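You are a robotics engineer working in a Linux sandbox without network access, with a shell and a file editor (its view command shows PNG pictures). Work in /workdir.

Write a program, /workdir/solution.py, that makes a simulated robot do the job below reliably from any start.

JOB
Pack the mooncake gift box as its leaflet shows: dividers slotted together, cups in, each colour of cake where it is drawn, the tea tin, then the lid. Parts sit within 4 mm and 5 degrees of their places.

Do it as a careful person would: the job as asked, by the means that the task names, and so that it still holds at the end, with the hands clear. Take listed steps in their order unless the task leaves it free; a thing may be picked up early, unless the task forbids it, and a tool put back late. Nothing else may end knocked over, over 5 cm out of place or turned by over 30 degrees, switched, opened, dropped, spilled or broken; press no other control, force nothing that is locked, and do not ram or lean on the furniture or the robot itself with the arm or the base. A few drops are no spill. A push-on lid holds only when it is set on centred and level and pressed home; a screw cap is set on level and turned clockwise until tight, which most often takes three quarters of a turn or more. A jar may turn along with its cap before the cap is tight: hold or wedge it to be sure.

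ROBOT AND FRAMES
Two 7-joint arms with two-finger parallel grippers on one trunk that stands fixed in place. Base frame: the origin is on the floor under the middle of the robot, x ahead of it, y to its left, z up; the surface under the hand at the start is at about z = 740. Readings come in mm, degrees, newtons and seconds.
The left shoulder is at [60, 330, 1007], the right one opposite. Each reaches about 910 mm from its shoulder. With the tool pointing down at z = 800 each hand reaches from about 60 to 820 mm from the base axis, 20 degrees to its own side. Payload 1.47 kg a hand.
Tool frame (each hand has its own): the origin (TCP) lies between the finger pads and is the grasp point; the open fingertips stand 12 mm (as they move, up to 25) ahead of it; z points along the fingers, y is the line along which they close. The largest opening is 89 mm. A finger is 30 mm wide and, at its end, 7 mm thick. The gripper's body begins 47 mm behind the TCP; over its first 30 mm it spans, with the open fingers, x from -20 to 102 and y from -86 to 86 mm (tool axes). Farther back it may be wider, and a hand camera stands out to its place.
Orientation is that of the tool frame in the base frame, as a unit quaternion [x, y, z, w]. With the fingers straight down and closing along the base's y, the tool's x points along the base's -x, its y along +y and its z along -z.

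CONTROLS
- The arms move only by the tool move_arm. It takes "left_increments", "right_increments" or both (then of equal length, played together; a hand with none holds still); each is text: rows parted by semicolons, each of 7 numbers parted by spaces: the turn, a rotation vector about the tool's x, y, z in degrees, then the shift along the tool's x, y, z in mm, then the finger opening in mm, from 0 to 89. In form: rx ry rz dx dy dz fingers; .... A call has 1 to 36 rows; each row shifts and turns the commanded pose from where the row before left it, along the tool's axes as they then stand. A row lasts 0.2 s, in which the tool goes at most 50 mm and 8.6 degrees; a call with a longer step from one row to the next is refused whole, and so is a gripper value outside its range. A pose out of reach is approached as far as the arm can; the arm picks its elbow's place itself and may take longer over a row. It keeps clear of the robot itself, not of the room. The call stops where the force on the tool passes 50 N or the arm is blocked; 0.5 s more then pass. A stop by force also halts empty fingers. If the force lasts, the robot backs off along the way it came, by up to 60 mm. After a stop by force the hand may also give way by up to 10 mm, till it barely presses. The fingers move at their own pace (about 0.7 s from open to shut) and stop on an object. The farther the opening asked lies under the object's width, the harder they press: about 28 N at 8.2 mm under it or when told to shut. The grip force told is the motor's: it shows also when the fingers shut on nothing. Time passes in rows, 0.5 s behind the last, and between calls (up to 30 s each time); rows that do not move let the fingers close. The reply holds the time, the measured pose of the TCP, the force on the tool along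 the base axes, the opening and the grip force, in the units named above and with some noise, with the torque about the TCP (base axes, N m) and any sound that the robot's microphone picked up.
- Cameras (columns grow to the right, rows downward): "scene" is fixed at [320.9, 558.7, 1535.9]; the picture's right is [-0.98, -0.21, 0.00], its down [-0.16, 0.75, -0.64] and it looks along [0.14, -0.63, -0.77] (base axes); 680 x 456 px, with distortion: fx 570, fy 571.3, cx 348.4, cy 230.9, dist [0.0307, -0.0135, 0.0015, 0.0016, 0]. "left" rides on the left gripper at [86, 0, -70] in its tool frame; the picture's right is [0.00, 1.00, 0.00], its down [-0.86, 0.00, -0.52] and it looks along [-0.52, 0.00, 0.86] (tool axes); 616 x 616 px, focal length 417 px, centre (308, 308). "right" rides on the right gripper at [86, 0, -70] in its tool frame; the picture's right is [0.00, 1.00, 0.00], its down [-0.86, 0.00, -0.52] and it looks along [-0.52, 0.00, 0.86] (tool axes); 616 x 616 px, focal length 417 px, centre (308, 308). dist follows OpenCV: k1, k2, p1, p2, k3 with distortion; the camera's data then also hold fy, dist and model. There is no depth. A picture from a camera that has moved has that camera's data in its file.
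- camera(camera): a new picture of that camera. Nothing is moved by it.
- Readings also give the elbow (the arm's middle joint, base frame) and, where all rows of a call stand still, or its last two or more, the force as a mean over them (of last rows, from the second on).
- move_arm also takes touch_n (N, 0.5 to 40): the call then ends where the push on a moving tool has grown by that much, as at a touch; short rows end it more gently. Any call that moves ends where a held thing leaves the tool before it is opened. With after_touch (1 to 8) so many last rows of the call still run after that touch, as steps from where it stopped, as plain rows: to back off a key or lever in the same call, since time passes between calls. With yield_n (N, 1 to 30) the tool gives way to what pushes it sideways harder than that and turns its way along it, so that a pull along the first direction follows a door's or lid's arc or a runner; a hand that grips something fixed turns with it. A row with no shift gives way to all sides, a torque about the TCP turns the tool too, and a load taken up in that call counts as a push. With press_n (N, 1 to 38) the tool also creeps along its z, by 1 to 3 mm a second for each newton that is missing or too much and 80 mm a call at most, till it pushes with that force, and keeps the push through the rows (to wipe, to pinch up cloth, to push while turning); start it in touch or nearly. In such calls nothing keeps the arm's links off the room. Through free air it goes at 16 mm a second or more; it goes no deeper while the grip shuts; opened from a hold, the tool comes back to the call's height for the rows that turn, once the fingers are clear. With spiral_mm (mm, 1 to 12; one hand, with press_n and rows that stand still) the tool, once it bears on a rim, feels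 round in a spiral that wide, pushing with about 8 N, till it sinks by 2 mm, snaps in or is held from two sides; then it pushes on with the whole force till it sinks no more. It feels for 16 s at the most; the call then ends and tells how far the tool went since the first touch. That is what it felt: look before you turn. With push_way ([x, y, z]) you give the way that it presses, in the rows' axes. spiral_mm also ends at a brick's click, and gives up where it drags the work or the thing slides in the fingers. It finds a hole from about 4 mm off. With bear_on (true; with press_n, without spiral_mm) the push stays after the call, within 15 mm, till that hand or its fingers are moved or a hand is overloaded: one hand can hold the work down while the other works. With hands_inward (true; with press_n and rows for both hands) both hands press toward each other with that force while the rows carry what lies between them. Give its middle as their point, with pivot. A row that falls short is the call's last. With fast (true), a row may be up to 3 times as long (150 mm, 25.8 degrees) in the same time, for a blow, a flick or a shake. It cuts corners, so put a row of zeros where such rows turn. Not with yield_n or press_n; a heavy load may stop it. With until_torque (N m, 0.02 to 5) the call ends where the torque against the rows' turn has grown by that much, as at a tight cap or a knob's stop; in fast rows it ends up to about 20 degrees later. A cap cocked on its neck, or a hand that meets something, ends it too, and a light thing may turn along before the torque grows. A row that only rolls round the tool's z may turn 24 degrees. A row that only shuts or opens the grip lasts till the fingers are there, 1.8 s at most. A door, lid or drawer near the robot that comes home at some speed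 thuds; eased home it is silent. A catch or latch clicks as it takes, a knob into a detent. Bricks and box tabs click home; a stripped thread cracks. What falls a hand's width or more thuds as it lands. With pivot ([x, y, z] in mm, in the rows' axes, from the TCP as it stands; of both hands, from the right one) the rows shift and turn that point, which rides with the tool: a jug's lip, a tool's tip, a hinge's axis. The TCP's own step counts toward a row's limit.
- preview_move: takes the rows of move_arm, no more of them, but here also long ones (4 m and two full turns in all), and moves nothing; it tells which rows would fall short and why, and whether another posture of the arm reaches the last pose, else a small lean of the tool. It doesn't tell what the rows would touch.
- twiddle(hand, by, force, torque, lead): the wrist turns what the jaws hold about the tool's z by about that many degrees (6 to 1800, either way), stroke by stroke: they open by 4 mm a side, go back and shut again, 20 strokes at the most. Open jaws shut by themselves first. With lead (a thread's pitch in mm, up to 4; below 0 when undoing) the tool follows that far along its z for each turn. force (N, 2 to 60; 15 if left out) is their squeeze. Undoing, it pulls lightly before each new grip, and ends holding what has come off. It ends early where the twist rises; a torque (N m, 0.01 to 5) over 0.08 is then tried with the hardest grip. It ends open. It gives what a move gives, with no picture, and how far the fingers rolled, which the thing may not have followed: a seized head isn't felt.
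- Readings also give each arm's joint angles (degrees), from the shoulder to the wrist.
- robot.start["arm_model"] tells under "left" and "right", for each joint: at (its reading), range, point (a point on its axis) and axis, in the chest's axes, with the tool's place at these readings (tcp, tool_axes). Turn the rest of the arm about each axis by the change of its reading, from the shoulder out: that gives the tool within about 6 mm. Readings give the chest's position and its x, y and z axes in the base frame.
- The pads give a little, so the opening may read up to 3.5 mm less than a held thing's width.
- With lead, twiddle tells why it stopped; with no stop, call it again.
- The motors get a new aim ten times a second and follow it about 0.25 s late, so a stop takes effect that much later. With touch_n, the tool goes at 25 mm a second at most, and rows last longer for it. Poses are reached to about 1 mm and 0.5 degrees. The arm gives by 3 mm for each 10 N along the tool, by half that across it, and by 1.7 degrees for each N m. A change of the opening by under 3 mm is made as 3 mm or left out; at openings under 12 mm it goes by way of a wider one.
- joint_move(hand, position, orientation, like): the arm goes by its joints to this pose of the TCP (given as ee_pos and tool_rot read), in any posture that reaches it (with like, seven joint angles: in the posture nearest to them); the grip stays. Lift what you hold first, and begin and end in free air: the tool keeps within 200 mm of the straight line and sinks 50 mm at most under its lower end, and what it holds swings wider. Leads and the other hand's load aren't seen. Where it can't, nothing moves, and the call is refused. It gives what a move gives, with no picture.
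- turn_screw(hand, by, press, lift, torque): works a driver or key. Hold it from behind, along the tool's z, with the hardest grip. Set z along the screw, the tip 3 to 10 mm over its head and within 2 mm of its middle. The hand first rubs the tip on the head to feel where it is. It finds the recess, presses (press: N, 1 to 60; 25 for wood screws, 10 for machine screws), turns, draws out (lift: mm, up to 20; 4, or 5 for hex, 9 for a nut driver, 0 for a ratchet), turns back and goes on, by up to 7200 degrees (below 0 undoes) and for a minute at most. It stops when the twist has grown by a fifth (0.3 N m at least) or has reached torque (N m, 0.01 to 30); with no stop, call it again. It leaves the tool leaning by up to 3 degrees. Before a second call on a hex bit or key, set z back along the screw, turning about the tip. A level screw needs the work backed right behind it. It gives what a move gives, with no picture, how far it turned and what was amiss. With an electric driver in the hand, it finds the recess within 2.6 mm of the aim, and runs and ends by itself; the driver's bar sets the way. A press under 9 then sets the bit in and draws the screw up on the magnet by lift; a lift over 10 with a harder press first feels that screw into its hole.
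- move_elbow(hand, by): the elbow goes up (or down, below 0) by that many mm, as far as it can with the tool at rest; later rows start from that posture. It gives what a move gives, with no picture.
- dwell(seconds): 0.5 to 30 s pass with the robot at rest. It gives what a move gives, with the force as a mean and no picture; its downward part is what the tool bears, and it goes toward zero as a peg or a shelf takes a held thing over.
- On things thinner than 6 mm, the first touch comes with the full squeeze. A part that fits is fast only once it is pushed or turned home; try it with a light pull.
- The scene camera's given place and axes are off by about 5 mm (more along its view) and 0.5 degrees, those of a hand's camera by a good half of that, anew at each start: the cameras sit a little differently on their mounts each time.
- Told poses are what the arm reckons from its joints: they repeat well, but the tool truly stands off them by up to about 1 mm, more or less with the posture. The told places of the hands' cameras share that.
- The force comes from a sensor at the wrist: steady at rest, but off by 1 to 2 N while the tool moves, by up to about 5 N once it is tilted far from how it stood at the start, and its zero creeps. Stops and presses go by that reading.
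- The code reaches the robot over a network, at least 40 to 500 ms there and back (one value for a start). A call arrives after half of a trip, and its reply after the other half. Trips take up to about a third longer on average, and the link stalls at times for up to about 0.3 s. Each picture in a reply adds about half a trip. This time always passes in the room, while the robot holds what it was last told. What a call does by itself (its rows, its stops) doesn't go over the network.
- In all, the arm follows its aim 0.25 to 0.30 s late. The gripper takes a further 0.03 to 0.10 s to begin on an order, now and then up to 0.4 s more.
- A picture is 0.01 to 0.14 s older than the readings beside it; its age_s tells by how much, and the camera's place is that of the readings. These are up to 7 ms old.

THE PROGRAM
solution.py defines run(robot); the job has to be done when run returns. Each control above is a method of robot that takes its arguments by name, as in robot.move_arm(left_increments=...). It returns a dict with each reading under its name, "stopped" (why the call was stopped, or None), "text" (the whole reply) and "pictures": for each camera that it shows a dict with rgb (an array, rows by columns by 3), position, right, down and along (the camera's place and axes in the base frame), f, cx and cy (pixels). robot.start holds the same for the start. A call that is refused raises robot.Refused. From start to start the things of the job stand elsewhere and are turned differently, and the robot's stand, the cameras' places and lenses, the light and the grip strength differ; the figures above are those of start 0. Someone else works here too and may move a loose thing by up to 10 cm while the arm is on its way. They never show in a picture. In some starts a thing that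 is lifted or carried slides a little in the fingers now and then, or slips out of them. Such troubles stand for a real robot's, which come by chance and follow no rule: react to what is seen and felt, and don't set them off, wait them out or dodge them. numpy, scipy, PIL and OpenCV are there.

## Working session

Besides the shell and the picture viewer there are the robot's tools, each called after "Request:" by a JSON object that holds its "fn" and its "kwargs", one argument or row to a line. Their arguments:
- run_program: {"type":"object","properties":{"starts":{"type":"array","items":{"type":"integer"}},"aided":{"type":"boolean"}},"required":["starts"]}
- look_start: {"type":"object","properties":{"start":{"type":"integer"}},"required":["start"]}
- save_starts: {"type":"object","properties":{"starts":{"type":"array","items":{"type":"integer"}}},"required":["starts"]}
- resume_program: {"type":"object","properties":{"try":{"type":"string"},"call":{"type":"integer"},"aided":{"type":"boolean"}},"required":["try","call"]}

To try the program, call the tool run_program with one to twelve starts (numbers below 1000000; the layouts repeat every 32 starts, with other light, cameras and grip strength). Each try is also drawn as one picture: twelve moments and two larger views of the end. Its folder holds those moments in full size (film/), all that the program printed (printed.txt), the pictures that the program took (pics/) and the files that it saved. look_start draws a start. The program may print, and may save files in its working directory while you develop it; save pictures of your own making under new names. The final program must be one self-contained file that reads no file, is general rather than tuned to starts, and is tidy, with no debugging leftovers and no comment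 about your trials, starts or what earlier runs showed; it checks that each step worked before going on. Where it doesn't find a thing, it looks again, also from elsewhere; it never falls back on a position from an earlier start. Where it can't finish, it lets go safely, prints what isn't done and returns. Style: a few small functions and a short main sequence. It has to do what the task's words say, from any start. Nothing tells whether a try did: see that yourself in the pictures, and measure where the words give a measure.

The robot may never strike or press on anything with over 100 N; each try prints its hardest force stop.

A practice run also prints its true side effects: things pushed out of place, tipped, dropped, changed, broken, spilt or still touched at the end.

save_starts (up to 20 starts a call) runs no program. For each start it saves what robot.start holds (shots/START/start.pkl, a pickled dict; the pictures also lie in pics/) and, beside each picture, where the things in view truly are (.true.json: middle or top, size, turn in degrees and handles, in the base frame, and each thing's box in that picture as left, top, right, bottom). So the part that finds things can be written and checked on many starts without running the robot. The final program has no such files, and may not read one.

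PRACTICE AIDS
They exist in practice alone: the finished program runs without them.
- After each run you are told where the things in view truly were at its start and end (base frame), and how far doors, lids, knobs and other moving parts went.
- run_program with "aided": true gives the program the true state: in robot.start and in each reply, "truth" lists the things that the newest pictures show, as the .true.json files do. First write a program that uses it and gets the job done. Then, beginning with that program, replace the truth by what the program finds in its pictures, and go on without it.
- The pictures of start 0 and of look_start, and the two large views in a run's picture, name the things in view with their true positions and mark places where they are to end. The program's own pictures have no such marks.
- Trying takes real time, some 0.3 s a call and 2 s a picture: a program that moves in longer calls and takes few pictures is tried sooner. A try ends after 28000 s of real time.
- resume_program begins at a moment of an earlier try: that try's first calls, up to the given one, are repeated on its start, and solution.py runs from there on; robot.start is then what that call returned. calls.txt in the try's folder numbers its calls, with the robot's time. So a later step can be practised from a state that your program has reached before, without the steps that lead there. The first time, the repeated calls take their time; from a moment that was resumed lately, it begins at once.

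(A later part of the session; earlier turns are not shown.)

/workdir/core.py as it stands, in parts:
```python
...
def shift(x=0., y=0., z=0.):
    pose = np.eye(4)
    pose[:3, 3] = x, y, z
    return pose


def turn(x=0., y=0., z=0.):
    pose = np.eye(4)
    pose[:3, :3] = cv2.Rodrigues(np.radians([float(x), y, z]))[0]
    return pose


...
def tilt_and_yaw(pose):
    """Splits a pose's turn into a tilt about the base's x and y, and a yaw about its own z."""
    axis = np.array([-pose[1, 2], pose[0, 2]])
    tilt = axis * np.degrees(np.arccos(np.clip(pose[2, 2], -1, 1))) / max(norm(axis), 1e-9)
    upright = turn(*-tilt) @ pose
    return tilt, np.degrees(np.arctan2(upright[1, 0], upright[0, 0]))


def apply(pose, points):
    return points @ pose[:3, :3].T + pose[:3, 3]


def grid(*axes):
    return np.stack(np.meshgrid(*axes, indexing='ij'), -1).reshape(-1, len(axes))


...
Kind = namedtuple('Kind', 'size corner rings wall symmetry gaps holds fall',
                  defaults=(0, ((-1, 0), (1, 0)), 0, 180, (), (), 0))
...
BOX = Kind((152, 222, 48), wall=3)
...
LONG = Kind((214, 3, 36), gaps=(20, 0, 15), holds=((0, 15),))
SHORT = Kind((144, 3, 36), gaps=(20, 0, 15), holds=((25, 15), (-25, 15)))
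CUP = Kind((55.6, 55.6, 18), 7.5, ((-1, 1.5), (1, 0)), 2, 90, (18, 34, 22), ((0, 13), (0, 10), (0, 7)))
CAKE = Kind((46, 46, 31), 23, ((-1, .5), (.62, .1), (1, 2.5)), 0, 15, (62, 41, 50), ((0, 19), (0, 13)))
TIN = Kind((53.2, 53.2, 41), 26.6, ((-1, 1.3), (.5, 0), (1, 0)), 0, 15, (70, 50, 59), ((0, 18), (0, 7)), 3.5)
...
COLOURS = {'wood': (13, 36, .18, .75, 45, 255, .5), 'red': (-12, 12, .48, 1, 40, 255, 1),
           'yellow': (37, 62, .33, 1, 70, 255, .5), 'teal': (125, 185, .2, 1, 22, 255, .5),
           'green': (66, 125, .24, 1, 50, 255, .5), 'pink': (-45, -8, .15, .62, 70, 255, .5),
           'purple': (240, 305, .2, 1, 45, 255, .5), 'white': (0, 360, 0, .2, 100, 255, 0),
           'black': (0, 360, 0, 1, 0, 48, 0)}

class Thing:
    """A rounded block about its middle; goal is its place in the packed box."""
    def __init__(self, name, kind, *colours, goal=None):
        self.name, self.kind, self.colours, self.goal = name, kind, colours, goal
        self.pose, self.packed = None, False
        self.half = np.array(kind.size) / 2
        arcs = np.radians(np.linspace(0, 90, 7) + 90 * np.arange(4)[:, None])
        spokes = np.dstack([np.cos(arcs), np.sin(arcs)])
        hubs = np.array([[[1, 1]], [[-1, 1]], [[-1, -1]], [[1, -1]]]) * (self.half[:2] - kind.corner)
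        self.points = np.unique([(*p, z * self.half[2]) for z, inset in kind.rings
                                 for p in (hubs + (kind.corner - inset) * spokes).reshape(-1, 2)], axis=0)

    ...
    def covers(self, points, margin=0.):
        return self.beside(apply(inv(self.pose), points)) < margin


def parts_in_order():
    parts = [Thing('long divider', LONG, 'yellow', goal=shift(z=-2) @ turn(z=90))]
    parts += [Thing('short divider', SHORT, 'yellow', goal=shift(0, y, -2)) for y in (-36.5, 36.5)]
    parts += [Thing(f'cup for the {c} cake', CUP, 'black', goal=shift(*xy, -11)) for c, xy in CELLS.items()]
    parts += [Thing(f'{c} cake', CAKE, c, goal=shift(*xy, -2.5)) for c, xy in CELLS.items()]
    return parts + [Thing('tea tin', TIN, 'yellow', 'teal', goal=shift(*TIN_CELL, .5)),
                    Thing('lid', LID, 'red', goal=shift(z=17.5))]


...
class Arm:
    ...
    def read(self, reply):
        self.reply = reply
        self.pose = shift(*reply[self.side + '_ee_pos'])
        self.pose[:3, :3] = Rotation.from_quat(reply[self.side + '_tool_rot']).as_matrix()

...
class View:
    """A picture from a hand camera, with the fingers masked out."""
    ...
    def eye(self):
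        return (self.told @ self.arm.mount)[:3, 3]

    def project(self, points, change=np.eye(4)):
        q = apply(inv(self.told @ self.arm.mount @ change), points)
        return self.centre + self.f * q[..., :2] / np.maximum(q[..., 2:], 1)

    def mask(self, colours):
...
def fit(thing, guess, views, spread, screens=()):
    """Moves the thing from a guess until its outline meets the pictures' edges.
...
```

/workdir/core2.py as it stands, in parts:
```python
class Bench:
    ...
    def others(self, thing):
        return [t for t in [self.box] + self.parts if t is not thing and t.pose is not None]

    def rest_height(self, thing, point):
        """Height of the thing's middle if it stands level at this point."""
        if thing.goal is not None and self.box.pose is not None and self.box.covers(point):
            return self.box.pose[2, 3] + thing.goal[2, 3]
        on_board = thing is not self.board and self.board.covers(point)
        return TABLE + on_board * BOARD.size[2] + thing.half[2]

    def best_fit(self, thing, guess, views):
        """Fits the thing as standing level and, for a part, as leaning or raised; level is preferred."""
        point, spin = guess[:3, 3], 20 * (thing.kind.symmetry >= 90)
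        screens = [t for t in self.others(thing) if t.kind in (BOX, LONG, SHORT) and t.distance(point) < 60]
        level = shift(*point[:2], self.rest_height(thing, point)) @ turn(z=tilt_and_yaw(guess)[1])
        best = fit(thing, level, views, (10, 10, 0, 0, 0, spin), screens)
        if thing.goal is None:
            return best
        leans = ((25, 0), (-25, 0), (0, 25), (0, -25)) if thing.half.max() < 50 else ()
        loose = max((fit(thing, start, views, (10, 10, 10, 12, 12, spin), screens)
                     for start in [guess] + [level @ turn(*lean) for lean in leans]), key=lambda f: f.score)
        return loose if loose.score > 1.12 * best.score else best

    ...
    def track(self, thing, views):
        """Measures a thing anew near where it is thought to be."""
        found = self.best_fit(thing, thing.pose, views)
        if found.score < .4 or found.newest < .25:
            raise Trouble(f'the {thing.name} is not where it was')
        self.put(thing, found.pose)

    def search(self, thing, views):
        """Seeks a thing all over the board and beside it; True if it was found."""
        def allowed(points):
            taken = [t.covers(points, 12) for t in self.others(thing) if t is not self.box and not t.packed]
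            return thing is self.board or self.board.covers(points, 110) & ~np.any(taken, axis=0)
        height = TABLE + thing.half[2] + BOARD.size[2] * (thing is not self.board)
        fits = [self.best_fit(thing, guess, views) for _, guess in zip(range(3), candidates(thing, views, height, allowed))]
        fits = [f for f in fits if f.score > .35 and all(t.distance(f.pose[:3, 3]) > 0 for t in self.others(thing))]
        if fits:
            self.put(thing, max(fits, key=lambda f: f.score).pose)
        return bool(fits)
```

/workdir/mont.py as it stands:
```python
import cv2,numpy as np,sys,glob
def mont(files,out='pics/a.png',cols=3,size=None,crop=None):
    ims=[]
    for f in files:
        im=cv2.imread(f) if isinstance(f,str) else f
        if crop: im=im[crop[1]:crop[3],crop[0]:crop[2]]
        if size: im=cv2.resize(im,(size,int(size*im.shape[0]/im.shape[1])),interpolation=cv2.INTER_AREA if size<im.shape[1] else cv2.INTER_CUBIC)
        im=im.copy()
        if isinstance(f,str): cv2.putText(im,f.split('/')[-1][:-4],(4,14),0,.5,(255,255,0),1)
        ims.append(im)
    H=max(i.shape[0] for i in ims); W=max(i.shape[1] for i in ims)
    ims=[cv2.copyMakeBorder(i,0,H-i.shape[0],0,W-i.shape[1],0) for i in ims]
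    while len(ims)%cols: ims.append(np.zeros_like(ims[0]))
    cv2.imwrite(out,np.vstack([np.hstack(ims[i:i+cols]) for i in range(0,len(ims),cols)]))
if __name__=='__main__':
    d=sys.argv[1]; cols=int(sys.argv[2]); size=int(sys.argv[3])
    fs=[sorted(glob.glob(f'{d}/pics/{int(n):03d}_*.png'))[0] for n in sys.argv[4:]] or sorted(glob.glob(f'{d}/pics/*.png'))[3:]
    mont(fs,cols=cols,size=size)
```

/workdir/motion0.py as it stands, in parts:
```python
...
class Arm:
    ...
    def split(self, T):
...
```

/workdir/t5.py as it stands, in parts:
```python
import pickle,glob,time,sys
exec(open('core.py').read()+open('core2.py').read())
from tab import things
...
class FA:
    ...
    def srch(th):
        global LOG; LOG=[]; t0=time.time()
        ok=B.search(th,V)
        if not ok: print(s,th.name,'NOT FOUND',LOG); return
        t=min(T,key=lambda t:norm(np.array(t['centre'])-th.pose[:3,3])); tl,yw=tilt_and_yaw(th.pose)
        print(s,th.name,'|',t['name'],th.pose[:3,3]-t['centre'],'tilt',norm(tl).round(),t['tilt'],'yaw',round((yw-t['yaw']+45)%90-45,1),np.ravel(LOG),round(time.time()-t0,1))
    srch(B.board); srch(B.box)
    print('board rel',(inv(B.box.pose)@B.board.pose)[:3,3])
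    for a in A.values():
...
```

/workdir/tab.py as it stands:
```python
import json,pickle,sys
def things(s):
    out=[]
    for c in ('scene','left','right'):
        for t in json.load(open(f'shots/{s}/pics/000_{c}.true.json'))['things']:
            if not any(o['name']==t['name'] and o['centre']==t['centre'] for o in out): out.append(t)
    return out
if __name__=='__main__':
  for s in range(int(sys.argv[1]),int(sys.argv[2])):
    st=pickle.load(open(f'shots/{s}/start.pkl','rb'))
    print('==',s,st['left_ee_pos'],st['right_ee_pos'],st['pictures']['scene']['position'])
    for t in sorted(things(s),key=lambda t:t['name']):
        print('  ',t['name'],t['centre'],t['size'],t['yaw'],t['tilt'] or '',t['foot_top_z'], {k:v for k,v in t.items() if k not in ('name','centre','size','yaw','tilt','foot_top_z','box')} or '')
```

```bash
cd /workdir && python3 - <<'E'
s=open('core.py').read()
s=s.replace("Thing('tea tin', TIN, 'yellow', 'teal', goal","Thing('tea tin', TIN, 'yellow', 'teal', 'white', goal")
open('core.py','w').write(s)
s=open('core2.py').read()
s=s.replace("self.board.covers(point)\n","self.board.covers(point, 15)\n")
s=s.replace("""        best = fit(thing, level, views, (10, 10, 0, 0, 0, spin), screens)
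""","""        slides = (0, -13, 13, -26, 26) if thing.kind in (LONG, SHORT) else (0,)
        best = max((fit(thing, level @ shift(x), views, (10, 10, 0, 0, 0, spin), screens) for x in slides),
                   key=lambda f: f.score)
""")
s=s.replace("for t in self.others(thing) if t is not self.box and not t.packed]","for t in self.others(thing)\n                     if thing.half.max() > 50 or not (t is self.box or t.packed)]")
s=s.replace("range(3)","range(4)")
open('core2.py','w').write(s)
s=open('t5.py').read()
s=s.replace("    srch(B.board)\n    for th in sorted(B.parts,key=lambda t:-t.half[:2].max()*(1+(t.kind is TIN)*.2)): srch(th)","""    for th in B.parts[-1:]+B.parts[:-1]: srch(th)
    for th in B.parts:
        if th.pose is None: continue
        t=min(T,key=lambda t:norm(np.array(t['centre'])-th.pose[:3,3]))
        W=[d['view'] for d in D if d['tag']==t['name'] or d['tag'][1]==t['centre']]
        if not W: continue
        LOG=[]; t0=time.time()
        try: B.track(th,W)
        except Trouble as e: print(e)
        tl,yw=tilt_and_yaw(th.pose)
        print('  T',s,th.name,'|',t['name'],th.pose[:3,3]-t['centre'],'tilt',norm(tl).round(),t['tilt'],'yaw',round((yw-t['yaw']+45)%90-45,1),np.ravel(LOG),round(time.time()-t0,1))
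""")
s=s.replace("        print(s,th.name,'|'","        if norm(th.pose[:2,3]-t['centre'][:2])>3 or abs(norm(tl)-t['tilt'])>6 or max(LOG)[0]<.6: print(s,th.name,'|'")
open('t5.py','w').write(s)
E
python3 t5.py | cut -c1-150
```

```text
11 board | mooncake box [ 51.42  -3.78 -30.  ] tilt 0.0 0 yaw -0.4 [0.53 0.36 0.34 0.38] 1.8
11 box | mooncake box [-2.32  3.16  0.  ] tilt 0.0 0 yaw -0.9 [0.8  0.42 0.37 0.41] 0.3
board rel [ 54.17  -1.35 -30.  ]
0.9574357967645021 [-0.82 -0.14  4.67]
0.9357395978075214 [-1.77 -3.61  4.06]
11 cup for the purple cake | cake cup [ 0.71 -0.24  1.61] tilt 25.0 20 yaw -5.7 [0.55 0.23 0.24 0.22] 0.5
11 tea tin NOT FOUND [(np.float64(0.22),), (np.float64(0.24),), (np.float64(0.22),), (np.float64(0.06),)]
  T 11 long divider | long divider [ 0.85 -1.43  0.  ] tilt 0.0 0 yaw -0.6 [0.98] 0.0
  T 11 cup for the yellow cake | cake cup [0.59 1.69 0.  ] tilt 0.0 0 yaw -0.1 [0.68] 0.1
  T 11 cup for the pink cake | cake cup [0.4  0.18 0.  ] tilt 0.0 0 yaw -0.2 [0.75] 0.1
  T 11 cup for the green cake | cake cup [-0.33  1.08  0.  ] tilt 0.0 0 yaw 3.0 [0.68] 0.1
  T 11 cup for the white cake | cake cup [-1.36 -0.01 -2.83] tilt 2.0 0 yaw 0.4 [0.79] 0.1
  T 11 cup for the purple cake | cake cup [0.82 1.22 1.54] tilt 22.0 20 yaw -1.2 [0.84] 0.1
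  T 11 yellow cake | mooncake [-0.14  0.16  0.5 ] tilt 0.0 0 yaw 25.0 [0.82] 0.1
  T 11 pink cake | mooncake [-0.41  0.1   0.17] tilt 26.0 26 yaw -36.8 [0.88] 0.1
  T 11 green cake | mooncake [-0.17  0.46  0.5 ] tilt 0.0 0 yaw 29.0 [0.83] 0.1
  T 11 white cake | mooncake [-0.6   0.73  0.5 ] tilt 0.0 0 yaw 0.0 [0.79] 0.1
  T 11 purple cake | mooncake [0.09 0.73 0.58] tilt 24.0 23 yaw 15.3 [0.86] 0.1
  T 11 lid | mooncake box lid [  0.1   -2.03 -12.5 ] tilt 0.0 0 yaw -0.5 [0.94] 0.0
13 board | mooncake box [ 54.82   7.39 -30.  ] tilt 0.0 0 yaw 0.0 [0.62 0.44 0.44 0.39] 1.7
board rel [ 54.17   2.12 -30.  ]
0.919840355510516 [-0.8   0.3   0.87]
0.8860656649459548 [-1.04 -1.85  0.88]
  T 13 long divider | long divider [-0.2   0.13  0.  ] tilt 0.0 0 yaw -0.3 [0.99] 0.0
  T 13 cup for the yellow cake | cake cup [ 0.52 -0.48  0.  ] tilt 0.0 0 yaw -0.1 [0.68] 0.1
  T 13 cup for the pink cake | cake cup [0.32 0.17 0.  ] tilt 0.0 0 yaw 0.0 [0.7] 0.1
  T 13 cup for the green cake | cake cup [-0.54  0.04 -2.81] tilt 6.0 0 yaw -0.9 [0.83] 0.1
  T 13 cup for the white cake | cake cup [-0.07 -0.76  0.  ] tilt 0.0 0 yaw -0.1 [0.69] 0.1
  T 13 cup for the purple cake | cake cup [-0.85  0.04 -4.55] tilt 0.0 0 yaw 0.4 [0.79] 0.1
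  T 13 yellow cake | mooncake [-0.6  1.   0.5] tilt 0.0 0 yaw -23.0 [0.85] 0.1
  T 13 pink cake | mooncake [ 0.09 -0.14  0.5 ] tilt 0.0 0 yaw -24.0 [0.79] 0.1
  T 13 green cake | mooncake [-0.14 -0.45  0.5 ] tilt 0.0 0 yaw -3.0 [0.83] 0.1
  T 13 white cake | mooncake [-0.21  0.19  0.5 ] tilt 0.0 0 yaw 6.0 [0.76] 0.1
  T 13 purple cake | mooncake [ 0.19 -0.18 -1.06] tilt 25.0 23 yaw 42.8 [0.91] 0.1
  T 13 tea tin | tea tin [0.95 0.26 0.5 ] tilt 0.0 0 yaw -4.0 [0.79] 0.1
  T 13 lid | mooncake box lid [ -0.25  -0.14 -12.5 ] tilt 0.0 0 yaw -0.3 [0.96] 0.0
23 board | mooncake box [ 55.8  -3.4 -30. ] tilt 0.0 0 yaw -1.3 [0.54 0.32 0.34 0.36] 1.7
board rel [ 54.88  -0.6  -30.  ]
0.880949874217038 [-2.8   0.76  1.05]
0.906427747246571 [-1.18 -0.89 -1.08]
23 short divider | short divider [  0.68  24.76 -12.11] tilt 1.0 0 yaw -1.0 [0.68 0.74 0.66 0.59] 0.5
23 cup for the purple cake | cake cup [-1.54 -1.37  3.  ] tilt 24.0 16 yaw 2.6 [0.62 0.17 0.24 0.22] 0.5
23 white cake | mooncake [ 0.74 -0.35  2.2 ] tilt 25.0 26 yaw -3.0 [0.25 0.32 0.55 0.25] 0.5
23 tea tin | tea tin [-1.68  0.07  0.26] tilt 8.0 0 yaw 22.0 [0.34 0.19 0.26 0.59] 0.5
  T 23 long divider | long divider [0.15 1.05 0.  ] tilt 0.0 0 yaw -0.8 [0.97] 0.0
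  T 23 cup for the yellow cake | cake cup [-0.49 -0.86 -4.89] tilt 13.0 0 yaw -0.9 [0.73] 0.1
  T 23 cup for the pink cake | cake cup [ 0.75 -1.03 -2.12] tilt 3.0 0 yaw 0.3 [0.73] 0.1
  T 23 cup for the green cake | cake cup [ 0.12 -0.54 -3.29] tilt 0.0 0 yaw -0.0 [0.9] 0.1
  T 23 cup for the white cake | cake cup [-0.34  1.42  0.  ] tilt 0.0 0 yaw -0.6 [0.76] 0.1
  T 23 cup for the purple cake | cake cup [1.   1.14 1.53] tilt 18.0 16 yaw 0.5 [0.7] 0.1
  T 23 yellow cake | mooncake [ 0.55 -0.57  0.5 ] tilt 0.0 0 yaw 6.0 [0.83] 0.1
  T 23 pink cake | mooncake [-0.17  0.1  -0.09] tilt 31.0 29 yaw 16.8 [0.85] 0.1
  T 23 green cake | mooncake [ 0.53 -0.44 -0.08] tilt 30.0 29 yaw 43.4 [0.88] 0.1
  T 23 white cake | mooncake [-0.   -0.68 -0.62] tilt 28.0 26 yaw -3.1 [0.64] 0.1
  T 23 purple cake | mooncake [0.41 0.26 0.5 ] tilt 0.0 0 yaw 16.0 [0.78] 0.1
  T 23 tea tin | tea tin [0.46 0.04 0.36] tilt 2.0 0 yaw 22.0 [0.76] 0.1
  T 23 lid | mooncake box lid [  0.22  -0.39 -12.5 ] tilt 0.0 0 yaw -0.7 [0.92] 0.0
4 board | mooncake box [ 58.19  -3.82 -30.  ] tilt 0.0 0 yaw -0.4 [0.49 0.37 0.37 0.39] 1.7
4 box | mooncake box [-1.63 -3.1   0.  ] tilt 0.0 0 yaw -0.4 [0.82 0.44 0.38 0.46] 0.3
board rel [ 59.65  -4.48 -30.  ]
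0.8151681288071564 [ 2.66 -2.73 -0.96]
0.7652857385544842 [-0.45 -3.05 -6.15]
4 cup for the white cake | cake cup [-2.52 -2.44  0.  ] tilt 0.0 0 yaw -0.3 [0.67 0.73 0.22 0.31] 0.5
4 cup for the purple cake | cake cup [-2.64 -2.82  0.  ] tilt 0.0 0 yaw -0.1 [0.67 0.34 0.22 0.21] 0.5
4 tea tin NOT FOUND [(np.float64(0.13),), (np.float64(0.25),), (np.float64(0.24),), (np.float64(0.12),)]
  T 4 long divider | long divider [0.97 1.25 0.  ] tilt 0.0 0 yaw -0.6 [0.96] 0.0
  T 4 cup for the yellow cake | cake cup [-0.88  1.7  -2.13] tilt 8.0 0 yaw 0.0 [0.73] 0.1
  T 4 cup for the pink cake | cake cup [1.24 1.33 0.  ] tilt 0.0 0 yaw -0.5 [0.78] 0.1
  T 4 cup for the green cake | cake cup [ 0.04  1.39 -2.45] tilt 4.0 0 yaw -0.4 [0.79] 0.1
  T 4 cup for the white cake | cake cup [-0.64  1.77 -4.25] tilt 1.0 0 yaw 0.4 [0.9] 0.1
  T 4 cup for the purple cake | cake cup [0.85 1.6  0.  ] tilt 0.0 0 yaw -0.4 [0.72] 0.1
  T 4 yellow cake | mooncake [-0.    1.84  0.5 ] tilt 0.0 0 yaw 11.0 [0.67] 0.1
  T 4 pink cake | mooncake [-0.94  0.53 -0.33] tilt 23.0 22 yaw 10.5 [0.8] 0.1
  T 4 green cake | mooncake [-1.38 -0.45  0.5 ] tilt 0.0 0 yaw -18.0 [0.83] 0.1
  T 4 white cake | mooncake [-0.89  0.52  0.5 ] tilt 0.0 0 yaw 37.0 [0.77] 0.1
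  T 4 purple cake | mooncake [-1.08  0.3   0.5 ] tilt 0.0 0 yaw 2.0 [0.84] 0.1
  T 4 lid | mooncake box lid [  0.29  -0.86 -12.5 ] tilt 0.0 0 yaw -0.6 [0.96] 0.0
5 board | mooncake box [ 53.75   0.33 -30.  ] tilt 0.0 0 yaw -0.4 [0.57 0.38 0.4  0.35] 1.8
5 box | mooncake box [-0.74 -3.23  0.  ] tilt 0.0 0 yaw -2.1 [0.76 0.31 0.53 0.31] 0.3
board rel [ 54.6   0.8 -30. ]
0.9293666252323208 [-1.88 -1.19 -2.22]
0.9258563953992702 [-3.65  1.63 -0.08]
5 lid | mooncake box lid [ 12.28   0.1  -13.55] tilt 2.0 0 yaw -0.6 [0.48 0.17 0.13 0.21] 0.4
  T 5 long divider | long divider [0.33 0.03 0.  ] tilt 0.0 0 yaw -0.8 [0.97] 0.0
  T 5 cup for the yellow cake | cake cup [-0.45 -0.72 -4.71] tilt 0.0 0 yaw 0.4 [0.93] 0.1
  T 5 cup for the pink cake | cake cup [ 0.01 -1.14 -4.72] tilt 1.0 0 yaw -0.2 [0.92] 0.1
  T 5 cup for the green cake | cake cup [-0.14 -0.52 -2.92] tilt 1.0 0 yaw -0.5 [0.75] 0.1
  T 5 cup for the white cake | cake cup [-0.33 -0.53 -3.43] tilt 1.0 0 yaw 0.3 [0.8] 0.1
  T 5 cup for the purple cake | cake cup [-0.15 -0.45 -4.5 ] tilt 18.0 18 yaw -1.6 [0.8] 0.1
  T 5 yellow cake | mooncake [0.72 0.02 0.5 ] tilt 0.0 0 yaw -33.0 [0.85] 0.1
  T 5 pink cake | mooncake [0.62 0.4  0.5 ] tilt 0.0 0 yaw -18.0 [0.83] 0.1
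  T 5 green cake | mooncake [0.64 0.54 0.5 ] tilt 0.0 0 yaw 20.0 [0.83] 0.1
  T 5 white cake | mooncake [ 0.33 -0.26  0.5 ] tilt 0.0 0 yaw 25.0 [0.84] 0.1
  T 5 purple cake | mooncake [-0.15 -0.72 -0.96] tilt 29.0 28 yaw -32.4 [0.9] 0.1
  T 5 tea tin | tea tin [0.95 0.13 0.5 ] tilt 0.0 0 yaw -5.0 [0.82] 0.1
  T 5 lid | mooncake box lid [ 12.55   0.52 -12.5 ] tilt 0.0 0 yaw -0.7 [0.61] 0.0
6 board | mooncake box [ 51.91 -12.84 -30.  ] tilt 0.0 0 yaw -0.1 [0.57 0.39 0.42 0.39] 1.8
6 box | mooncake box [-2.58 -5.22  0.  ] tilt 0.0 0 yaw 0.4 [0.78 0.42 0.61 0.35] 0.3
board rel [ 54.97  -2.29 -30.  ]
0.912214250079281 [ 0.98 -3.8   2.37]
0.9306062578317964 [-0.34 -0.35  0.81]
6 tea tin NOT FOUND [(np.float64(0.32),), (np.float64(0.27),), (np.float64(0.3),), (np.float64(0.23),)]
  T 6 long divider | long divider [0.32 0.14 0.  ] tilt 0.0 0 yaw 0.1 [0.98] 0.0
  T 6 cup for the yellow cake | cake cup [-0.48  1.17  0.  ] tilt 0.0 0 yaw 0.5 [0.72] 0.1
  T 6 cup for the pink cake | cake cup [-0.59 -0.22  0.  ] tilt 0.0 0 yaw -0.0 [0.76] 0.1
  T 6 cup for the green cake | cake cup [-0.67  0.79  0.  ] tilt 0.0 0 yaw 0.6 [0.8] 0.1
  T 6 cup for the white cake | cake cup [-0.04 -0.39 -3.38] tilt 1.0 0 yaw -0.3 [0.82] 0.1
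  T 6 cup for the purple cake | cake cup [ 0.14 -1.13 -2.42] tilt 18.0 18 yaw 1.3 [0.65] 0.1
  T 6 yellow cake | mooncake [-0.18  0.08  0.5 ] tilt 0.0 0 yaw -19.0 [0.83] 0.1
  T 6 pink cake | mooncake [0.99 0.14 0.5 ] tilt 0.0 0 yaw -18.0 [0.83] 0.1
  T 6 green cake | mooncake [-0.12 -0.17  0.31] tilt 24.0 22 yaw 32.5 [0.87] 0.1
  T 6 white cake | mooncake [-0.48  0.11  0.41] tilt 33.0 31 yaw 15.8 [0.68] 0.1
  T 6 purple cake | mooncake [ 0.59 -0.4   0.53] tilt 25.0 24 yaw -13.6 [0.86] 0.1
  T 6 lid | mooncake box lid [  0.25  -0.71 -12.5 ] tilt 0.0 0 yaw 0.2 [0.94] 0.0
```

```bash
cd /workdir && cat > ds.py <<'E'
import pickle,glob,time,sys
exec(open('core.py').read()+open('core2.py').read())
from tab import things
from mont import mont
np.set_printoptions(suppress=True,precision=2,linewidth=200)
class FA:
    def __init__(s,side): s.side=side; s.mount=np.eye(4); s.doubt=6.; s.greys=[]
def load(f,calib=True):
    s=int(f.split('start')[1].split('/')[0]); D=pickle.load(open(f,'rb')); A={k:FA(k) for k in ('left','right')}
    for d in D:
        a=A[d['side']]; a.pose=d['tool']; a.reply={a.side+'_finger_gap':d['gap']}; d['view']=View(d['pic'],a); d['view'].raw=d['pic']['rgb']
    T=things(s%32)
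    if calib:
        b=[t for t in T if t['name']=='mooncake box'][0]; P=shift(*b['centre'])@turn(z=b['yaw']+90)
        for a in A.values():
            a.doubt=0; a.mount=fit(Thing('b',BOX,'red'),P,[d['view'] for d in D if d['tag']=='box' and d['side']==a.side],(10,10,0,0,0,5,3,3,3,.3,.3,.3)).mount
    return s,D,T,A
FILES=sorted(glob.glob('runs/009*/data.pkl'))
def ortho(v,P,half,px,img=None):
    g=np.arange(-half,half,1/px); uv=v.project(apply(P,grid(g,g,[0]))).reshape(len(g),len(g),2)
    return cv2.remap(v.raw[...,::-1] if img is None else img,np.float32(uv),None,cv2.INTER_CUBIC)
E
cat > t6.py <<'E'
from ds import *
ims=[];tins=[]
for f in FILES:
    s,D,T,A=load(f); n=0
    for a,b in zip(D[12::2],D[13::2]):
        name,c,_=a['tag']; t=[t for t in T if t['centre']==c][0]
        if name=='cake cup' and not t['tilt'] and n<1:
            n+=1
            P=fit(Thing('c',CUP,'black'),shift(*c)@turn(z=t['yaw']),[a['view'],b['view']],(10,10,0,0,0,20)).pose@shift(z=9)
            for d in (a,b):
                im=ortho(d['view'],P,35,7); im=np.uint8(255*(im/255)**.6)
                for h in (26,27,28,29):
                    for sg in (-1,1):
                        k=int((35+sg*h)*7); im[k,225:265]=(255,255,0); im[225:265,k]=(255,255,0)
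                ims.append(im)
        if name=='tea tin':
            for d in D[1:4]+[a,b]:
                v=d['view']; tins.append(ortho(v,shift(*c),60,1.6))
                m=np.uint8(np.dstack([v.mask(('teal',))*255+v.mask(('black',))*(1-v.mask(('teal',)))*90,v.mask(('yellow',))*255,v.mask(('white',))*255])); tins.append(ortho(v,shift(*c),60,1.6,m))
mont(ims,cols=4); mont(tins,out='pics/b.png',cols=10)
E
python3 t6.py
```

```text
(no output)
```

View /workdir/pics/a.png

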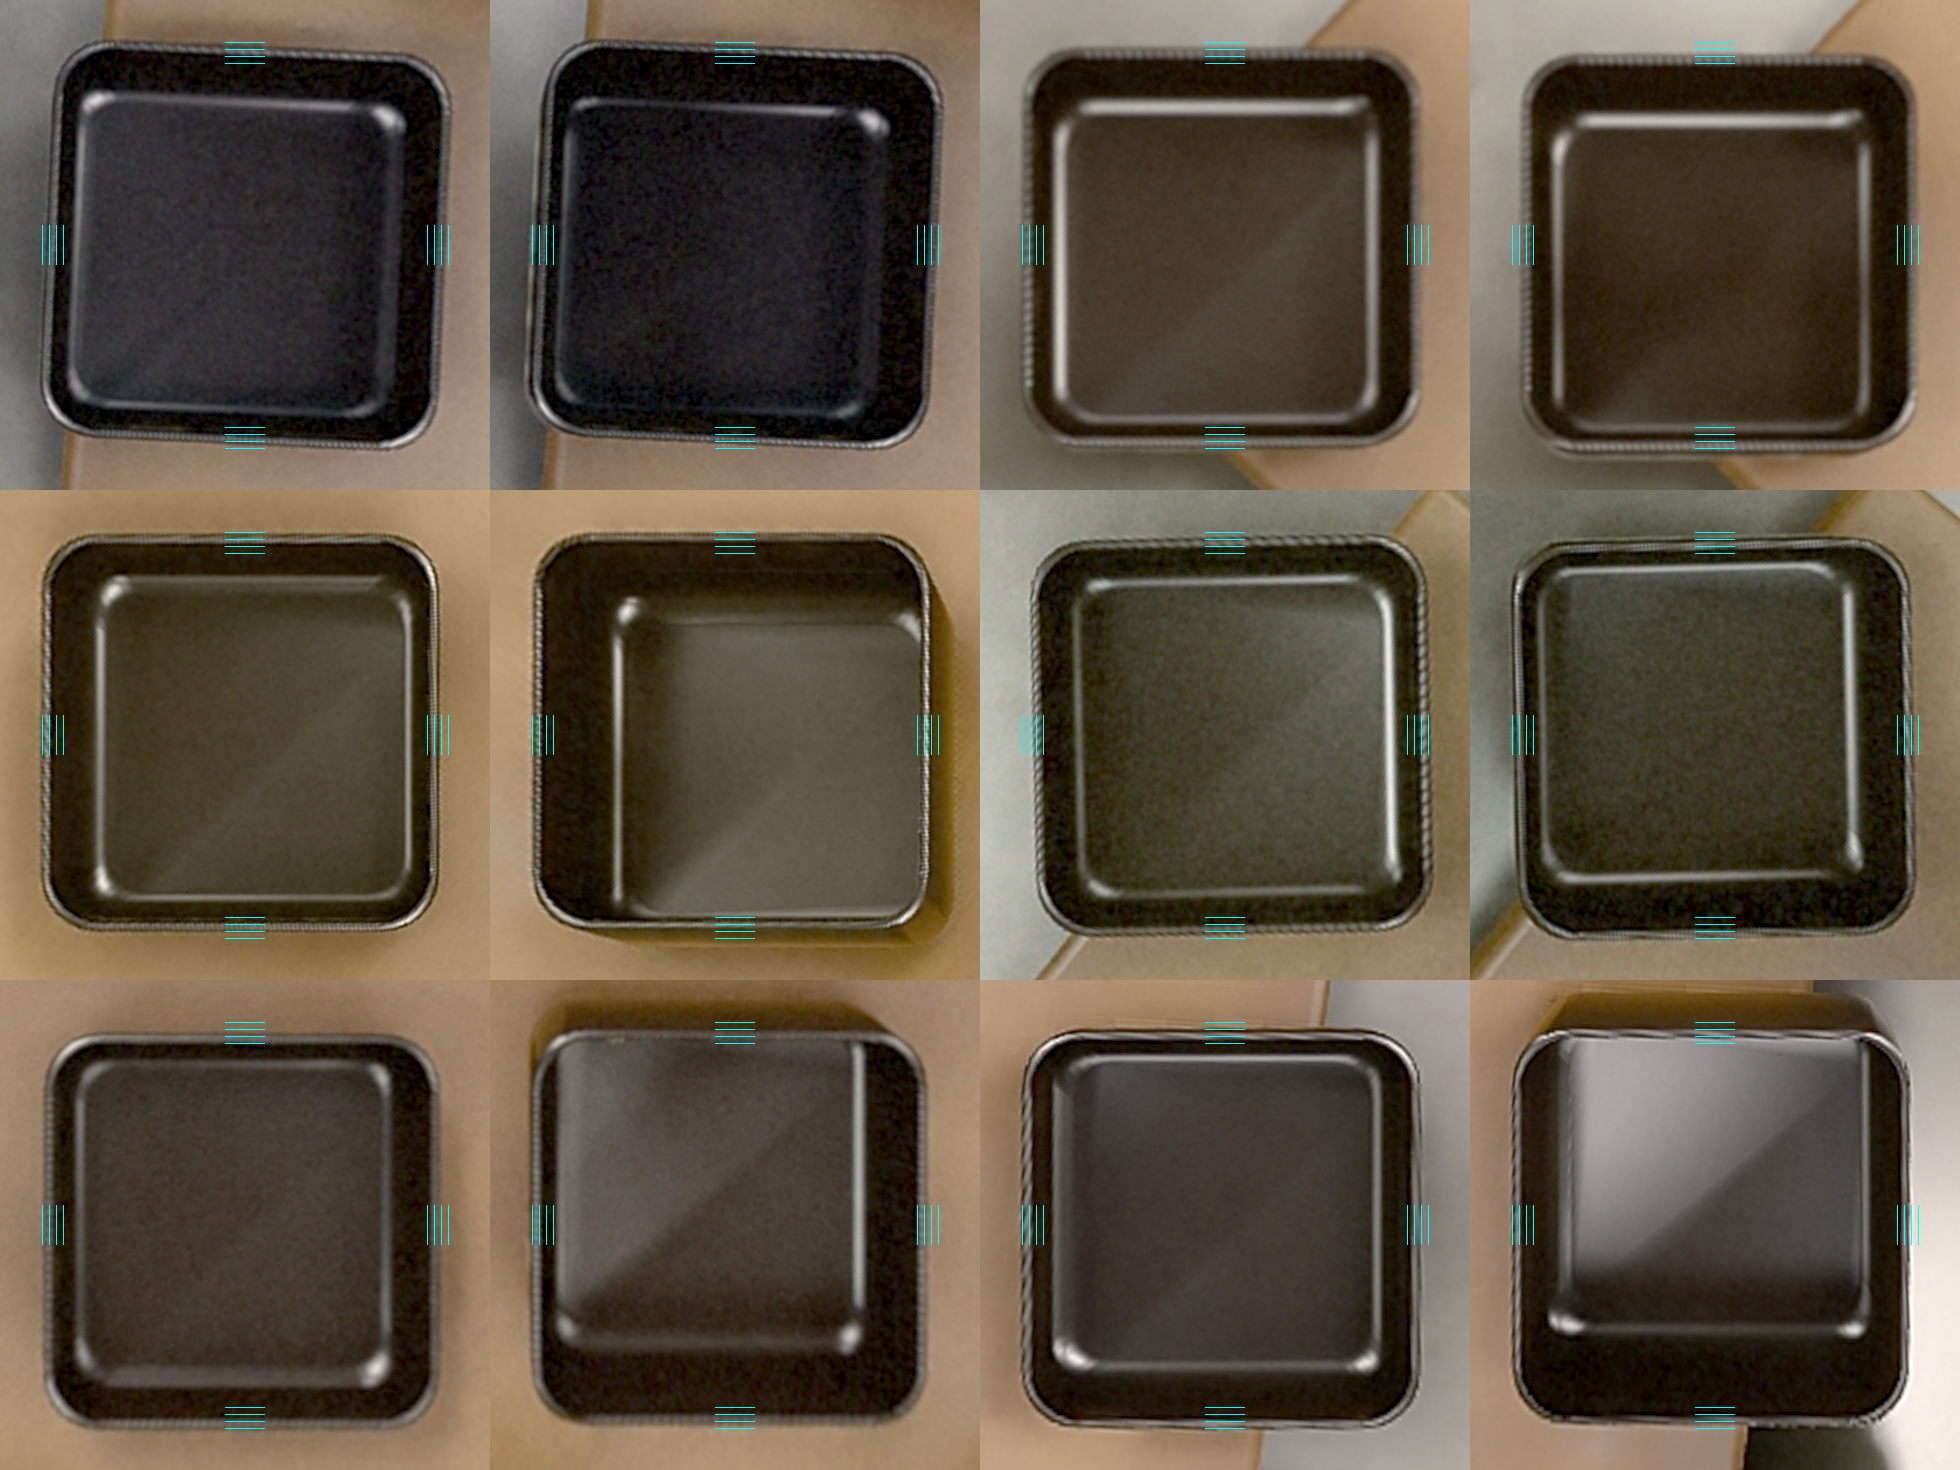

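View /workdir/pics/b.png

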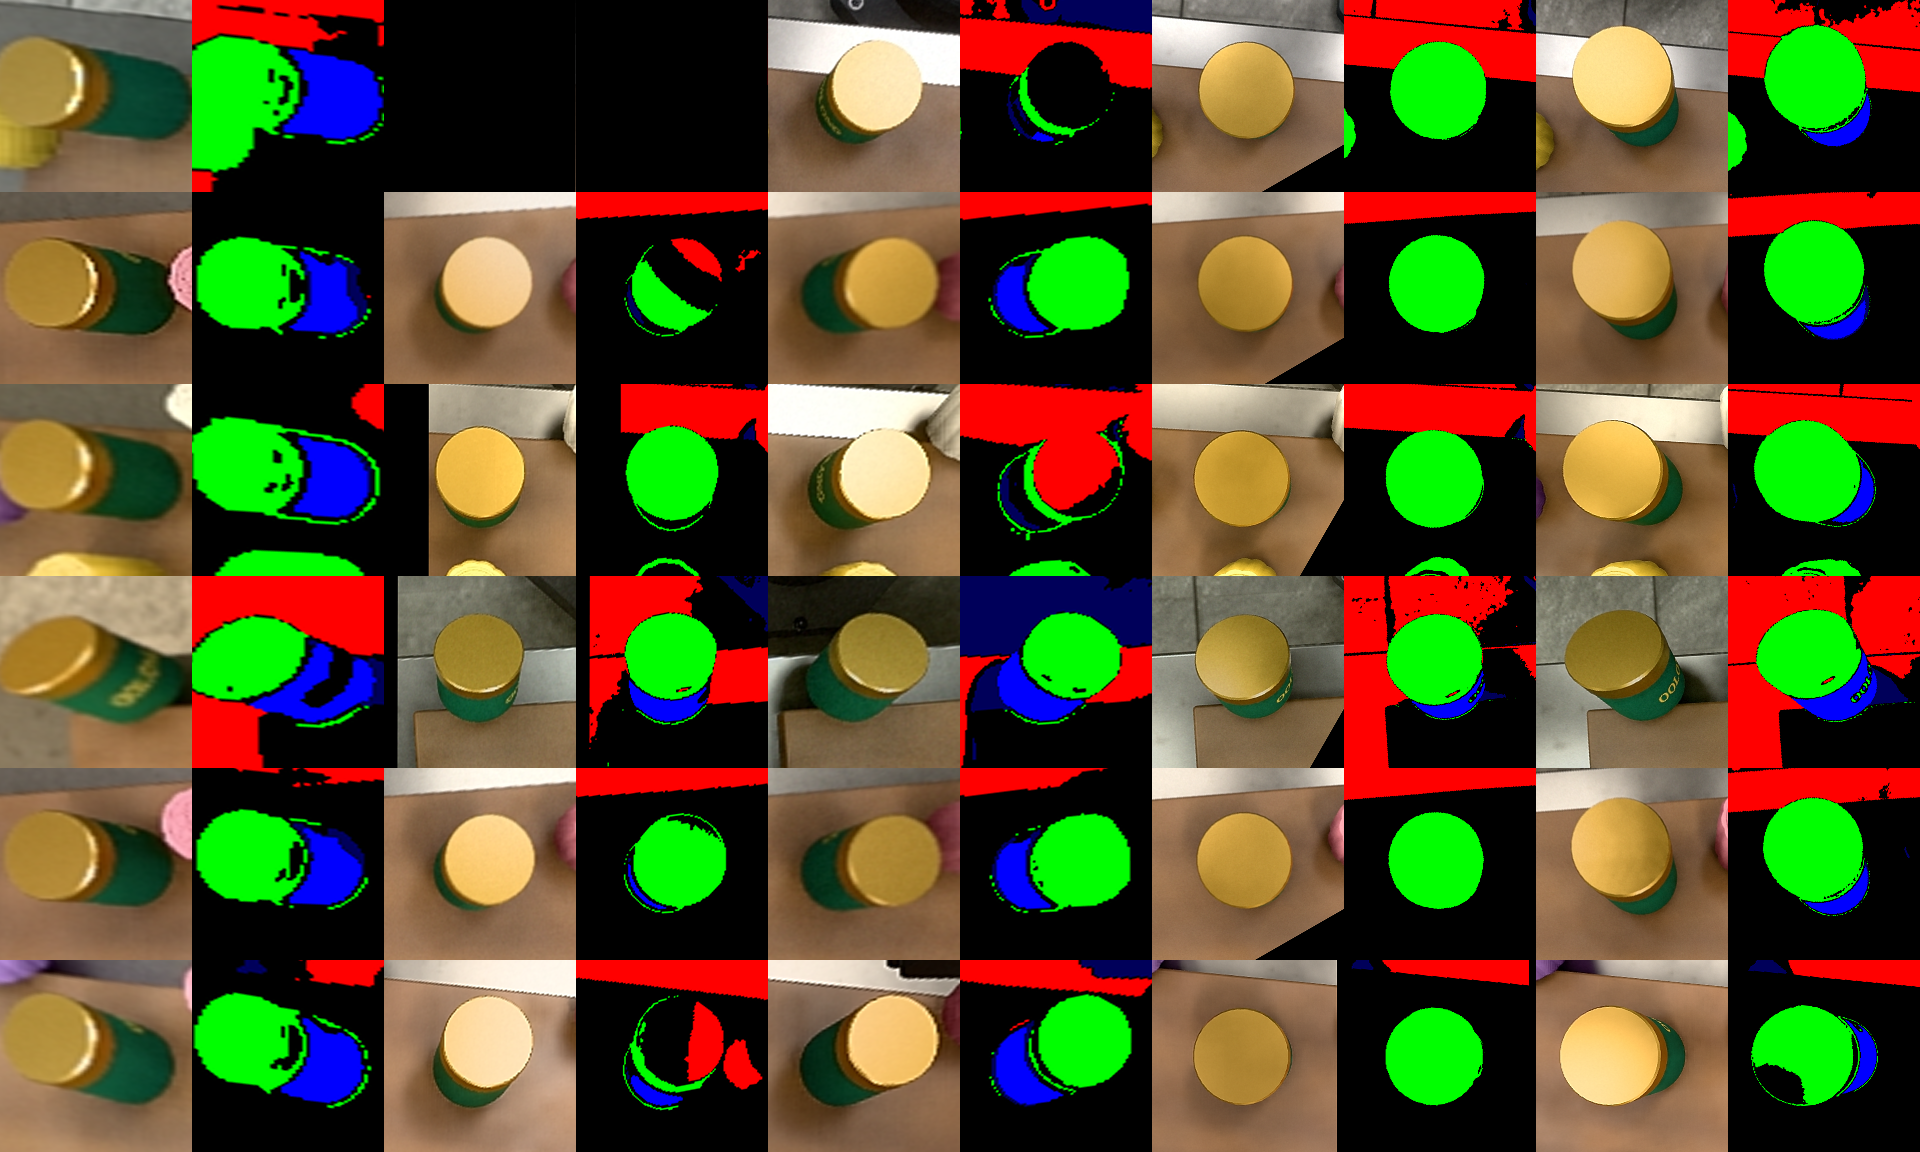

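```bash
cd /workdir && python3 - <<'E'
s=open('core.py').read()
s=s.replace("'yellow', 'teal', 'white', goal","'yellow', 'teal', 'sheen', goal")
s=s.replace("'teal': (125, 185, .2, 1, 22, 255, .5)","'teal': (62, 185, .2, 1, 22, 255, .5)")
s=s.replace("'black': (0, 360, 0, 1, 0, 48, 0)}","'black': (0, 360, 0, 1, 0, 48, 0), 'sheen': (25, 62, .12, 1, 215, 255, .5)}")
s=s.replace("Kind((55.6, 55.6, 18), 7.5, ((-1, 1.5), (1, 0)),","Kind((57, 57, 18), 9, ((1, 1.2),),")
open('core.py','w').write(s)
s=open('core2.py').read()
s=s.replace("""        slides = (0, -13, 13, -26, 26) if thing.kind in (LONG, SHORT) else (0,)
        best = max((fit(thing, level @ shift(x), views""","""        slides = product(*((0, -13, 13, -26, 26) if half > 70 else (0,) for half in thing.half[:2])) if thing.goal is not None else [(0,0)]
        best = max((fit(thing, level @ shift(*x), views""")
open('core2.py','w').write(s)
E
python3 t5.py | cut -c1-150 | grep -v -e 'T.*cake | moon' -e 'T.*long' -e board -e '^0'
```

```text
11 box | mooncake box [-2.32  3.16  0.  ] tilt 0.0 0 yaw -0.9 [0.8  0.42 0.37 0.41] 0.3
11 cup for the yellow cake | cake cup [-6.65 -0.25  6.39] tilt 17.0 0 yaw 0.5 [0.6  0.63 0.59 0.74] 0.5
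11 cup for the white cake | cake cup [-1.72  0.3   0.  ] tilt 0.0 0 yaw -0.4 [0.59 0.51 0.23 0.22] 0.5
11 cup for the purple cake | cake cup [-2.73  1.58 -0.44] tilt 21.0 20 yaw -0.9 [0.51 0.23 0.22 0.34] 0.5
  T 11 cup for the yellow cake | cake cup [-0.48  0.99  0.  ] tilt 0.0 0 yaw 0.4 [0.78] 0.1
  T 11 cup for the pink cake | cake cup [-0.42  0.4   0.  ] tilt 0.0 0 yaw 0.3 [0.81] 0.1
  T 11 cup for the green cake | cake cup [0.09 0.98 0.  ] tilt 0.0 0 yaw 0.1 [0.81] 0.1
  T 11 cup for the white cake | cake cup [-0.08  1.06  0.  ] tilt 0.0 0 yaw -0.2 [0.69] 0.1
  T 11 cup for the purple cake | cake cup [1.16 1.65 2.69] tilt 22.0 20 yaw -0.9 [0.68] 0.1
  T 11 tea tin | tea tin [-0.05  1.11  0.5 ] tilt 0.0 0 yaw -12.0 [0.89] 0.1
  T 11 lid | mooncake box lid [  0.1   -2.03 -12.5 ] tilt 0.0 0 yaw -0.5 [0.94] 0.1
13 cup for the yellow cake | cake cup [-0.91  0.03  0.  ] tilt 0.0 0 yaw -0.6 [0.57 0.58 0.59 0.3 ] 0.5
13 cup for the pink cake | cake cup [-0.85 -0.33  0.  ] tilt 0.0 0 yaw 0.7 [0.57 0.58 0.3  0.57] 0.5
13 cup for the green cake | cake cup [-1.06 -0.37  0.  ] tilt 0.0 0 yaw 0.5 [0.57 0.3  0.57 0.4 ] 0.5
13 cup for the white cake | cake cup [-0.13  0.53  0.  ] tilt 0.0 0 yaw 0.7 [0.57 0.3  0.46 0.2 ] 0.5
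13 cup for the purple cake | cake cup [  3.07 -41.52  -7.87] tilt 3.0 0 yaw -4.6 [0.3  0.46 0.2  0.19] 0.5
  T 13 cup for the yellow cake | cake cup [-0.42  0.82  0.  ] tilt 0.0 0 yaw -0.2 [0.8] 0.1
  T 13 cup for the pink cake | cake cup [-0.38  0.26  0.  ] tilt 0.0 0 yaw -0.4 [0.81] 0.1
  T 13 cup for the green cake | cake cup [-0.22  0.23  0.  ] tilt 0.0 0 yaw -0.3 [0.77] 0.1
  T 13 cup for the white cake | cake cup [0.14 0.56 0.  ] tilt 0.0 0 yaw 0.4 [0.78] 0.1
the cup for the purple cake is not where it was
  T 13 cup for the purple cake | cake cup [  3.07 -41.52  -7.87] tilt 3.0 0 yaw -4.6 [0.31] 0.1
  T 13 tea tin | tea tin [0.97 0.29 0.5 ] tilt 0.0 0 yaw -4.0 [0.89] 0.1
  T 13 lid | mooncake box lid [ -0.25  -0.14 -12.5 ] tilt 0.0 0 yaw -0.3 [0.95] 0.1
23 short divider | short divider [  0.68  24.76 -12.11] tilt 1.0 0 yaw -1.0 [0.68 0.74 0.66 0.59] 0.5
23 cup for the yellow cake | cake cup [-2.74 -4.18  4.85] tilt 18.0 0 yaw -0.8 [0.59 0.6  0.7  0.5 ] 0.5
23 cup for the pink cake | cake cup [-2.82 -2.4   6.14] tilt 8.0 16 yaw -2.3 [0.59 0.6  0.5  0.57] 0.5
23 cup for the green cake | cake cup [ 3.01  2.11 -8.23] tilt 20.0 0 yaw -0.9 [0.59 0.5  0.57 0.2 ] 0.5
23 cup for the white cake | cake cup [-1.77 -6.92  2.52] tilt 17.0 0 yaw 0.2 [0.5  0.57 0.2  0.29] 0.5
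23 cup for the purple cake | cake cup [-3.08 -0.93  0.  ] tilt 0.0 0 yaw -0.5 [0.5  0.39 0.2  0.31] 0.5
23 white cake | mooncake [ 0.74 -0.35  2.2 ] tilt 25.0 26 yaw -3.0 [0.25 0.32 0.55 0.25] 0.5
  T 23 cup for the yellow cake | cake cup [0.91 0.29 0.  ] tilt 0.0 0 yaw -0.8 [0.81] 0.1
  T 23 cup for the pink cake | cake cup [0.04 0.44 0.33] tilt 16.0 16 yaw 0.9 [0.78] 0.1
  T 23 cup for the green cake | cake cup [ 0.8 -0.1  0. ] tilt 0.0 0 yaw -0.0 [0.94] 0.1
  T 23 cup for the white cake | cake cup [0.17 0.65 0.  ] tilt 0.0 0 yaw -0.6 [0.85] 0.1
  T 23 cup for the purple cake | cake cup [ 0.77 -0.7   0.  ] tilt 0.0 0 yaw -0.0 [0.75] 0.1
  T 23 tea tin | tea tin [0.56 0.08 0.5 ] tilt 0.0 0 yaw 22.0 [0.82] 0.1
  T 23 lid | mooncake box lid [  0.22  -0.39 -12.5 ] tilt 0.0 0 yaw -0.7 [0.92] 0.1
4 box | mooncake box [-1.63 -3.1   0.  ] tilt 0.0 0 yaw -0.4 [0.82 0.44 0.38 0.46] 0.3
4 cup for the yellow cake | cake cup [-1.67  0.7  -6.47] tilt 18.0 0 yaw -1.4 [0.6  0.53 0.71 0.54] 0.5
4 cup for the pink cake | cake cup [ 0.52  2.04 -2.06] tilt 9.0 0 yaw -1.3 [0.6  0.53 0.54 0.55] 0.5
4 cup for the green cake | cake cup [-0.88  1.88 -3.34] tilt 14.0 0 yaw -1.4 [0.53 0.54 0.55 0.27] 0.5
4 cup for the white cake | cake cup [-2.14 -1.8   0.  ] tilt 0.0 0 yaw -0.1 [0.53 0.54 0.27 0.42] 0.5
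4 cup for the purple cake | cake cup [-2.9   3.64  4.37] tilt 29.0 0 yaw -7.2 [0.53 0.27 0.42 0.21] 0.5
  T 4 cup for the yellow cake | cake cup [-0.68  1.29  0.  ] tilt 0.0 0 yaw 0.5 [0.68] 0.1
  T 4 cup for the pink cake | cake cup [0.36 1.39 0.  ] tilt 0.0 0 yaw -0.4 [0.83] 0.1
  T 4 cup for the green cake | cake cup [0.56 1.75 0.  ] tilt 0.0 0 yaw 0.4 [0.84] 0.1
  T 4 cup for the white cake | cake cup [ 0.26  0.47 -1.31] tilt 11.0 0 yaw -0.3 [0.82] 0.1
  T 4 cup for the purple cake | cake cup [0.18 0.94 0.  ] tilt 0.0 0 yaw -0.7 [0.81] 0.1
  T 4 tea tin | tea tin [-1.45  0.58 -0.62] tilt 18.0 18 yaw -3.7 [0.89] 0.1
  T 4 lid | mooncake box lid [  0.29  -0.86 -12.5 ] tilt 0.0 0 yaw -0.6 [0.96] 0.1
5 box | mooncake box [-0.74 -3.23  0.  ] tilt 0.0 0 yaw -2.1 [0.76 0.31 0.53 0.31] 0.3
5 cup for the yellow cake | cake cup [-0.87 -4.36 -1.88] tilt 15.0 0 yaw -0.5 [0.69 0.61 0.6  0.6 ] 0.5
5 cup for the purple cake | cake cup [-3.07 -0.89  0.  ] tilt 0.0 0 yaw 0.8 [0.58 0.2  0.19 0.3 ] 0.5
  T 5 cup for the yellow cake | cake cup [ 0.07 -0.26  0.  ] tilt 0.0 0 yaw -0.7 [0.82] 0.1
  T 5 cup for the pink cake | cake cup [ 0.53  0.07 -1.4 ] tilt 17.0 18 yaw -1.7 [0.8] 0.1
  T 5 cup for the green cake | cake cup [ 0.44 -0.12  0.  ] tilt 0.0 0 yaw 0.4 [0.9] 0.1
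  T 5 cup for the white cake | cake cup [ 0.98 -0.44  0.  ] tilt 0.0 0 yaw -0.3 [0.84] 0.1
  T 5 cup for the purple cake | cake cup [0.39 0.05 0.  ] tilt 0.0 0 yaw 0.2 [0.8] 0.1
  T 5 tea tin | tea tin [0.93 0.16 0.5 ] tilt 0.0 0 yaw -5.0 [0.89] 0.1
  T 5 lid | mooncake box lid [  0.7   -0.19 -12.5 ] tilt 0.0 0 yaw -0.7 [0.96] 0.1
6 box | mooncake box [-2.58 -5.22  0.  ] tilt 0.0 0 yaw 0.4 [0.78 0.42 0.61 0.35] 0.3
6 cup for the purple cake | cake cup [-0.21  0.43  0.  ] tilt 0.0 0 yaw -0.3 [0.58 0.26 0.16 0.36] 0.5
  T 6 cup for the yellow cake | cake cup [0.12 0.2  0.  ] tilt 0.0 0 yaw 0.5 [0.82] 0.1
  T 6 cup for the pink cake | cake cup [-0.68  0.99  0.  ] tilt 0.0 0 yaw 0.5 [0.81] 0.1
  T 6 cup for the green cake | cake cup [ 0.16 -0.02  0.38] tilt 18.0 18 yaw 1.1 [0.79] 0.1
  T 6 cup for the white cake | cake cup [-0.54  0.01  0.  ] tilt 0.0 0 yaw -0.1 [0.81] 0.1
  T 6 cup for the purple cake | cake cup [-0.07  0.24  0.  ] tilt 0.0 0 yaw -0.1 [0.81] 0.1
  T 6 tea tin | tea tin [-0.24  0.51  0.5 ] tilt 0.0 0 yaw 6.0 [0.85] 0.1
  T 6 lid | mooncake box lid [  0.25  -0.71 -12.5 ] tilt 0.0 0 yaw 0.2 [0.94] 0.2
```

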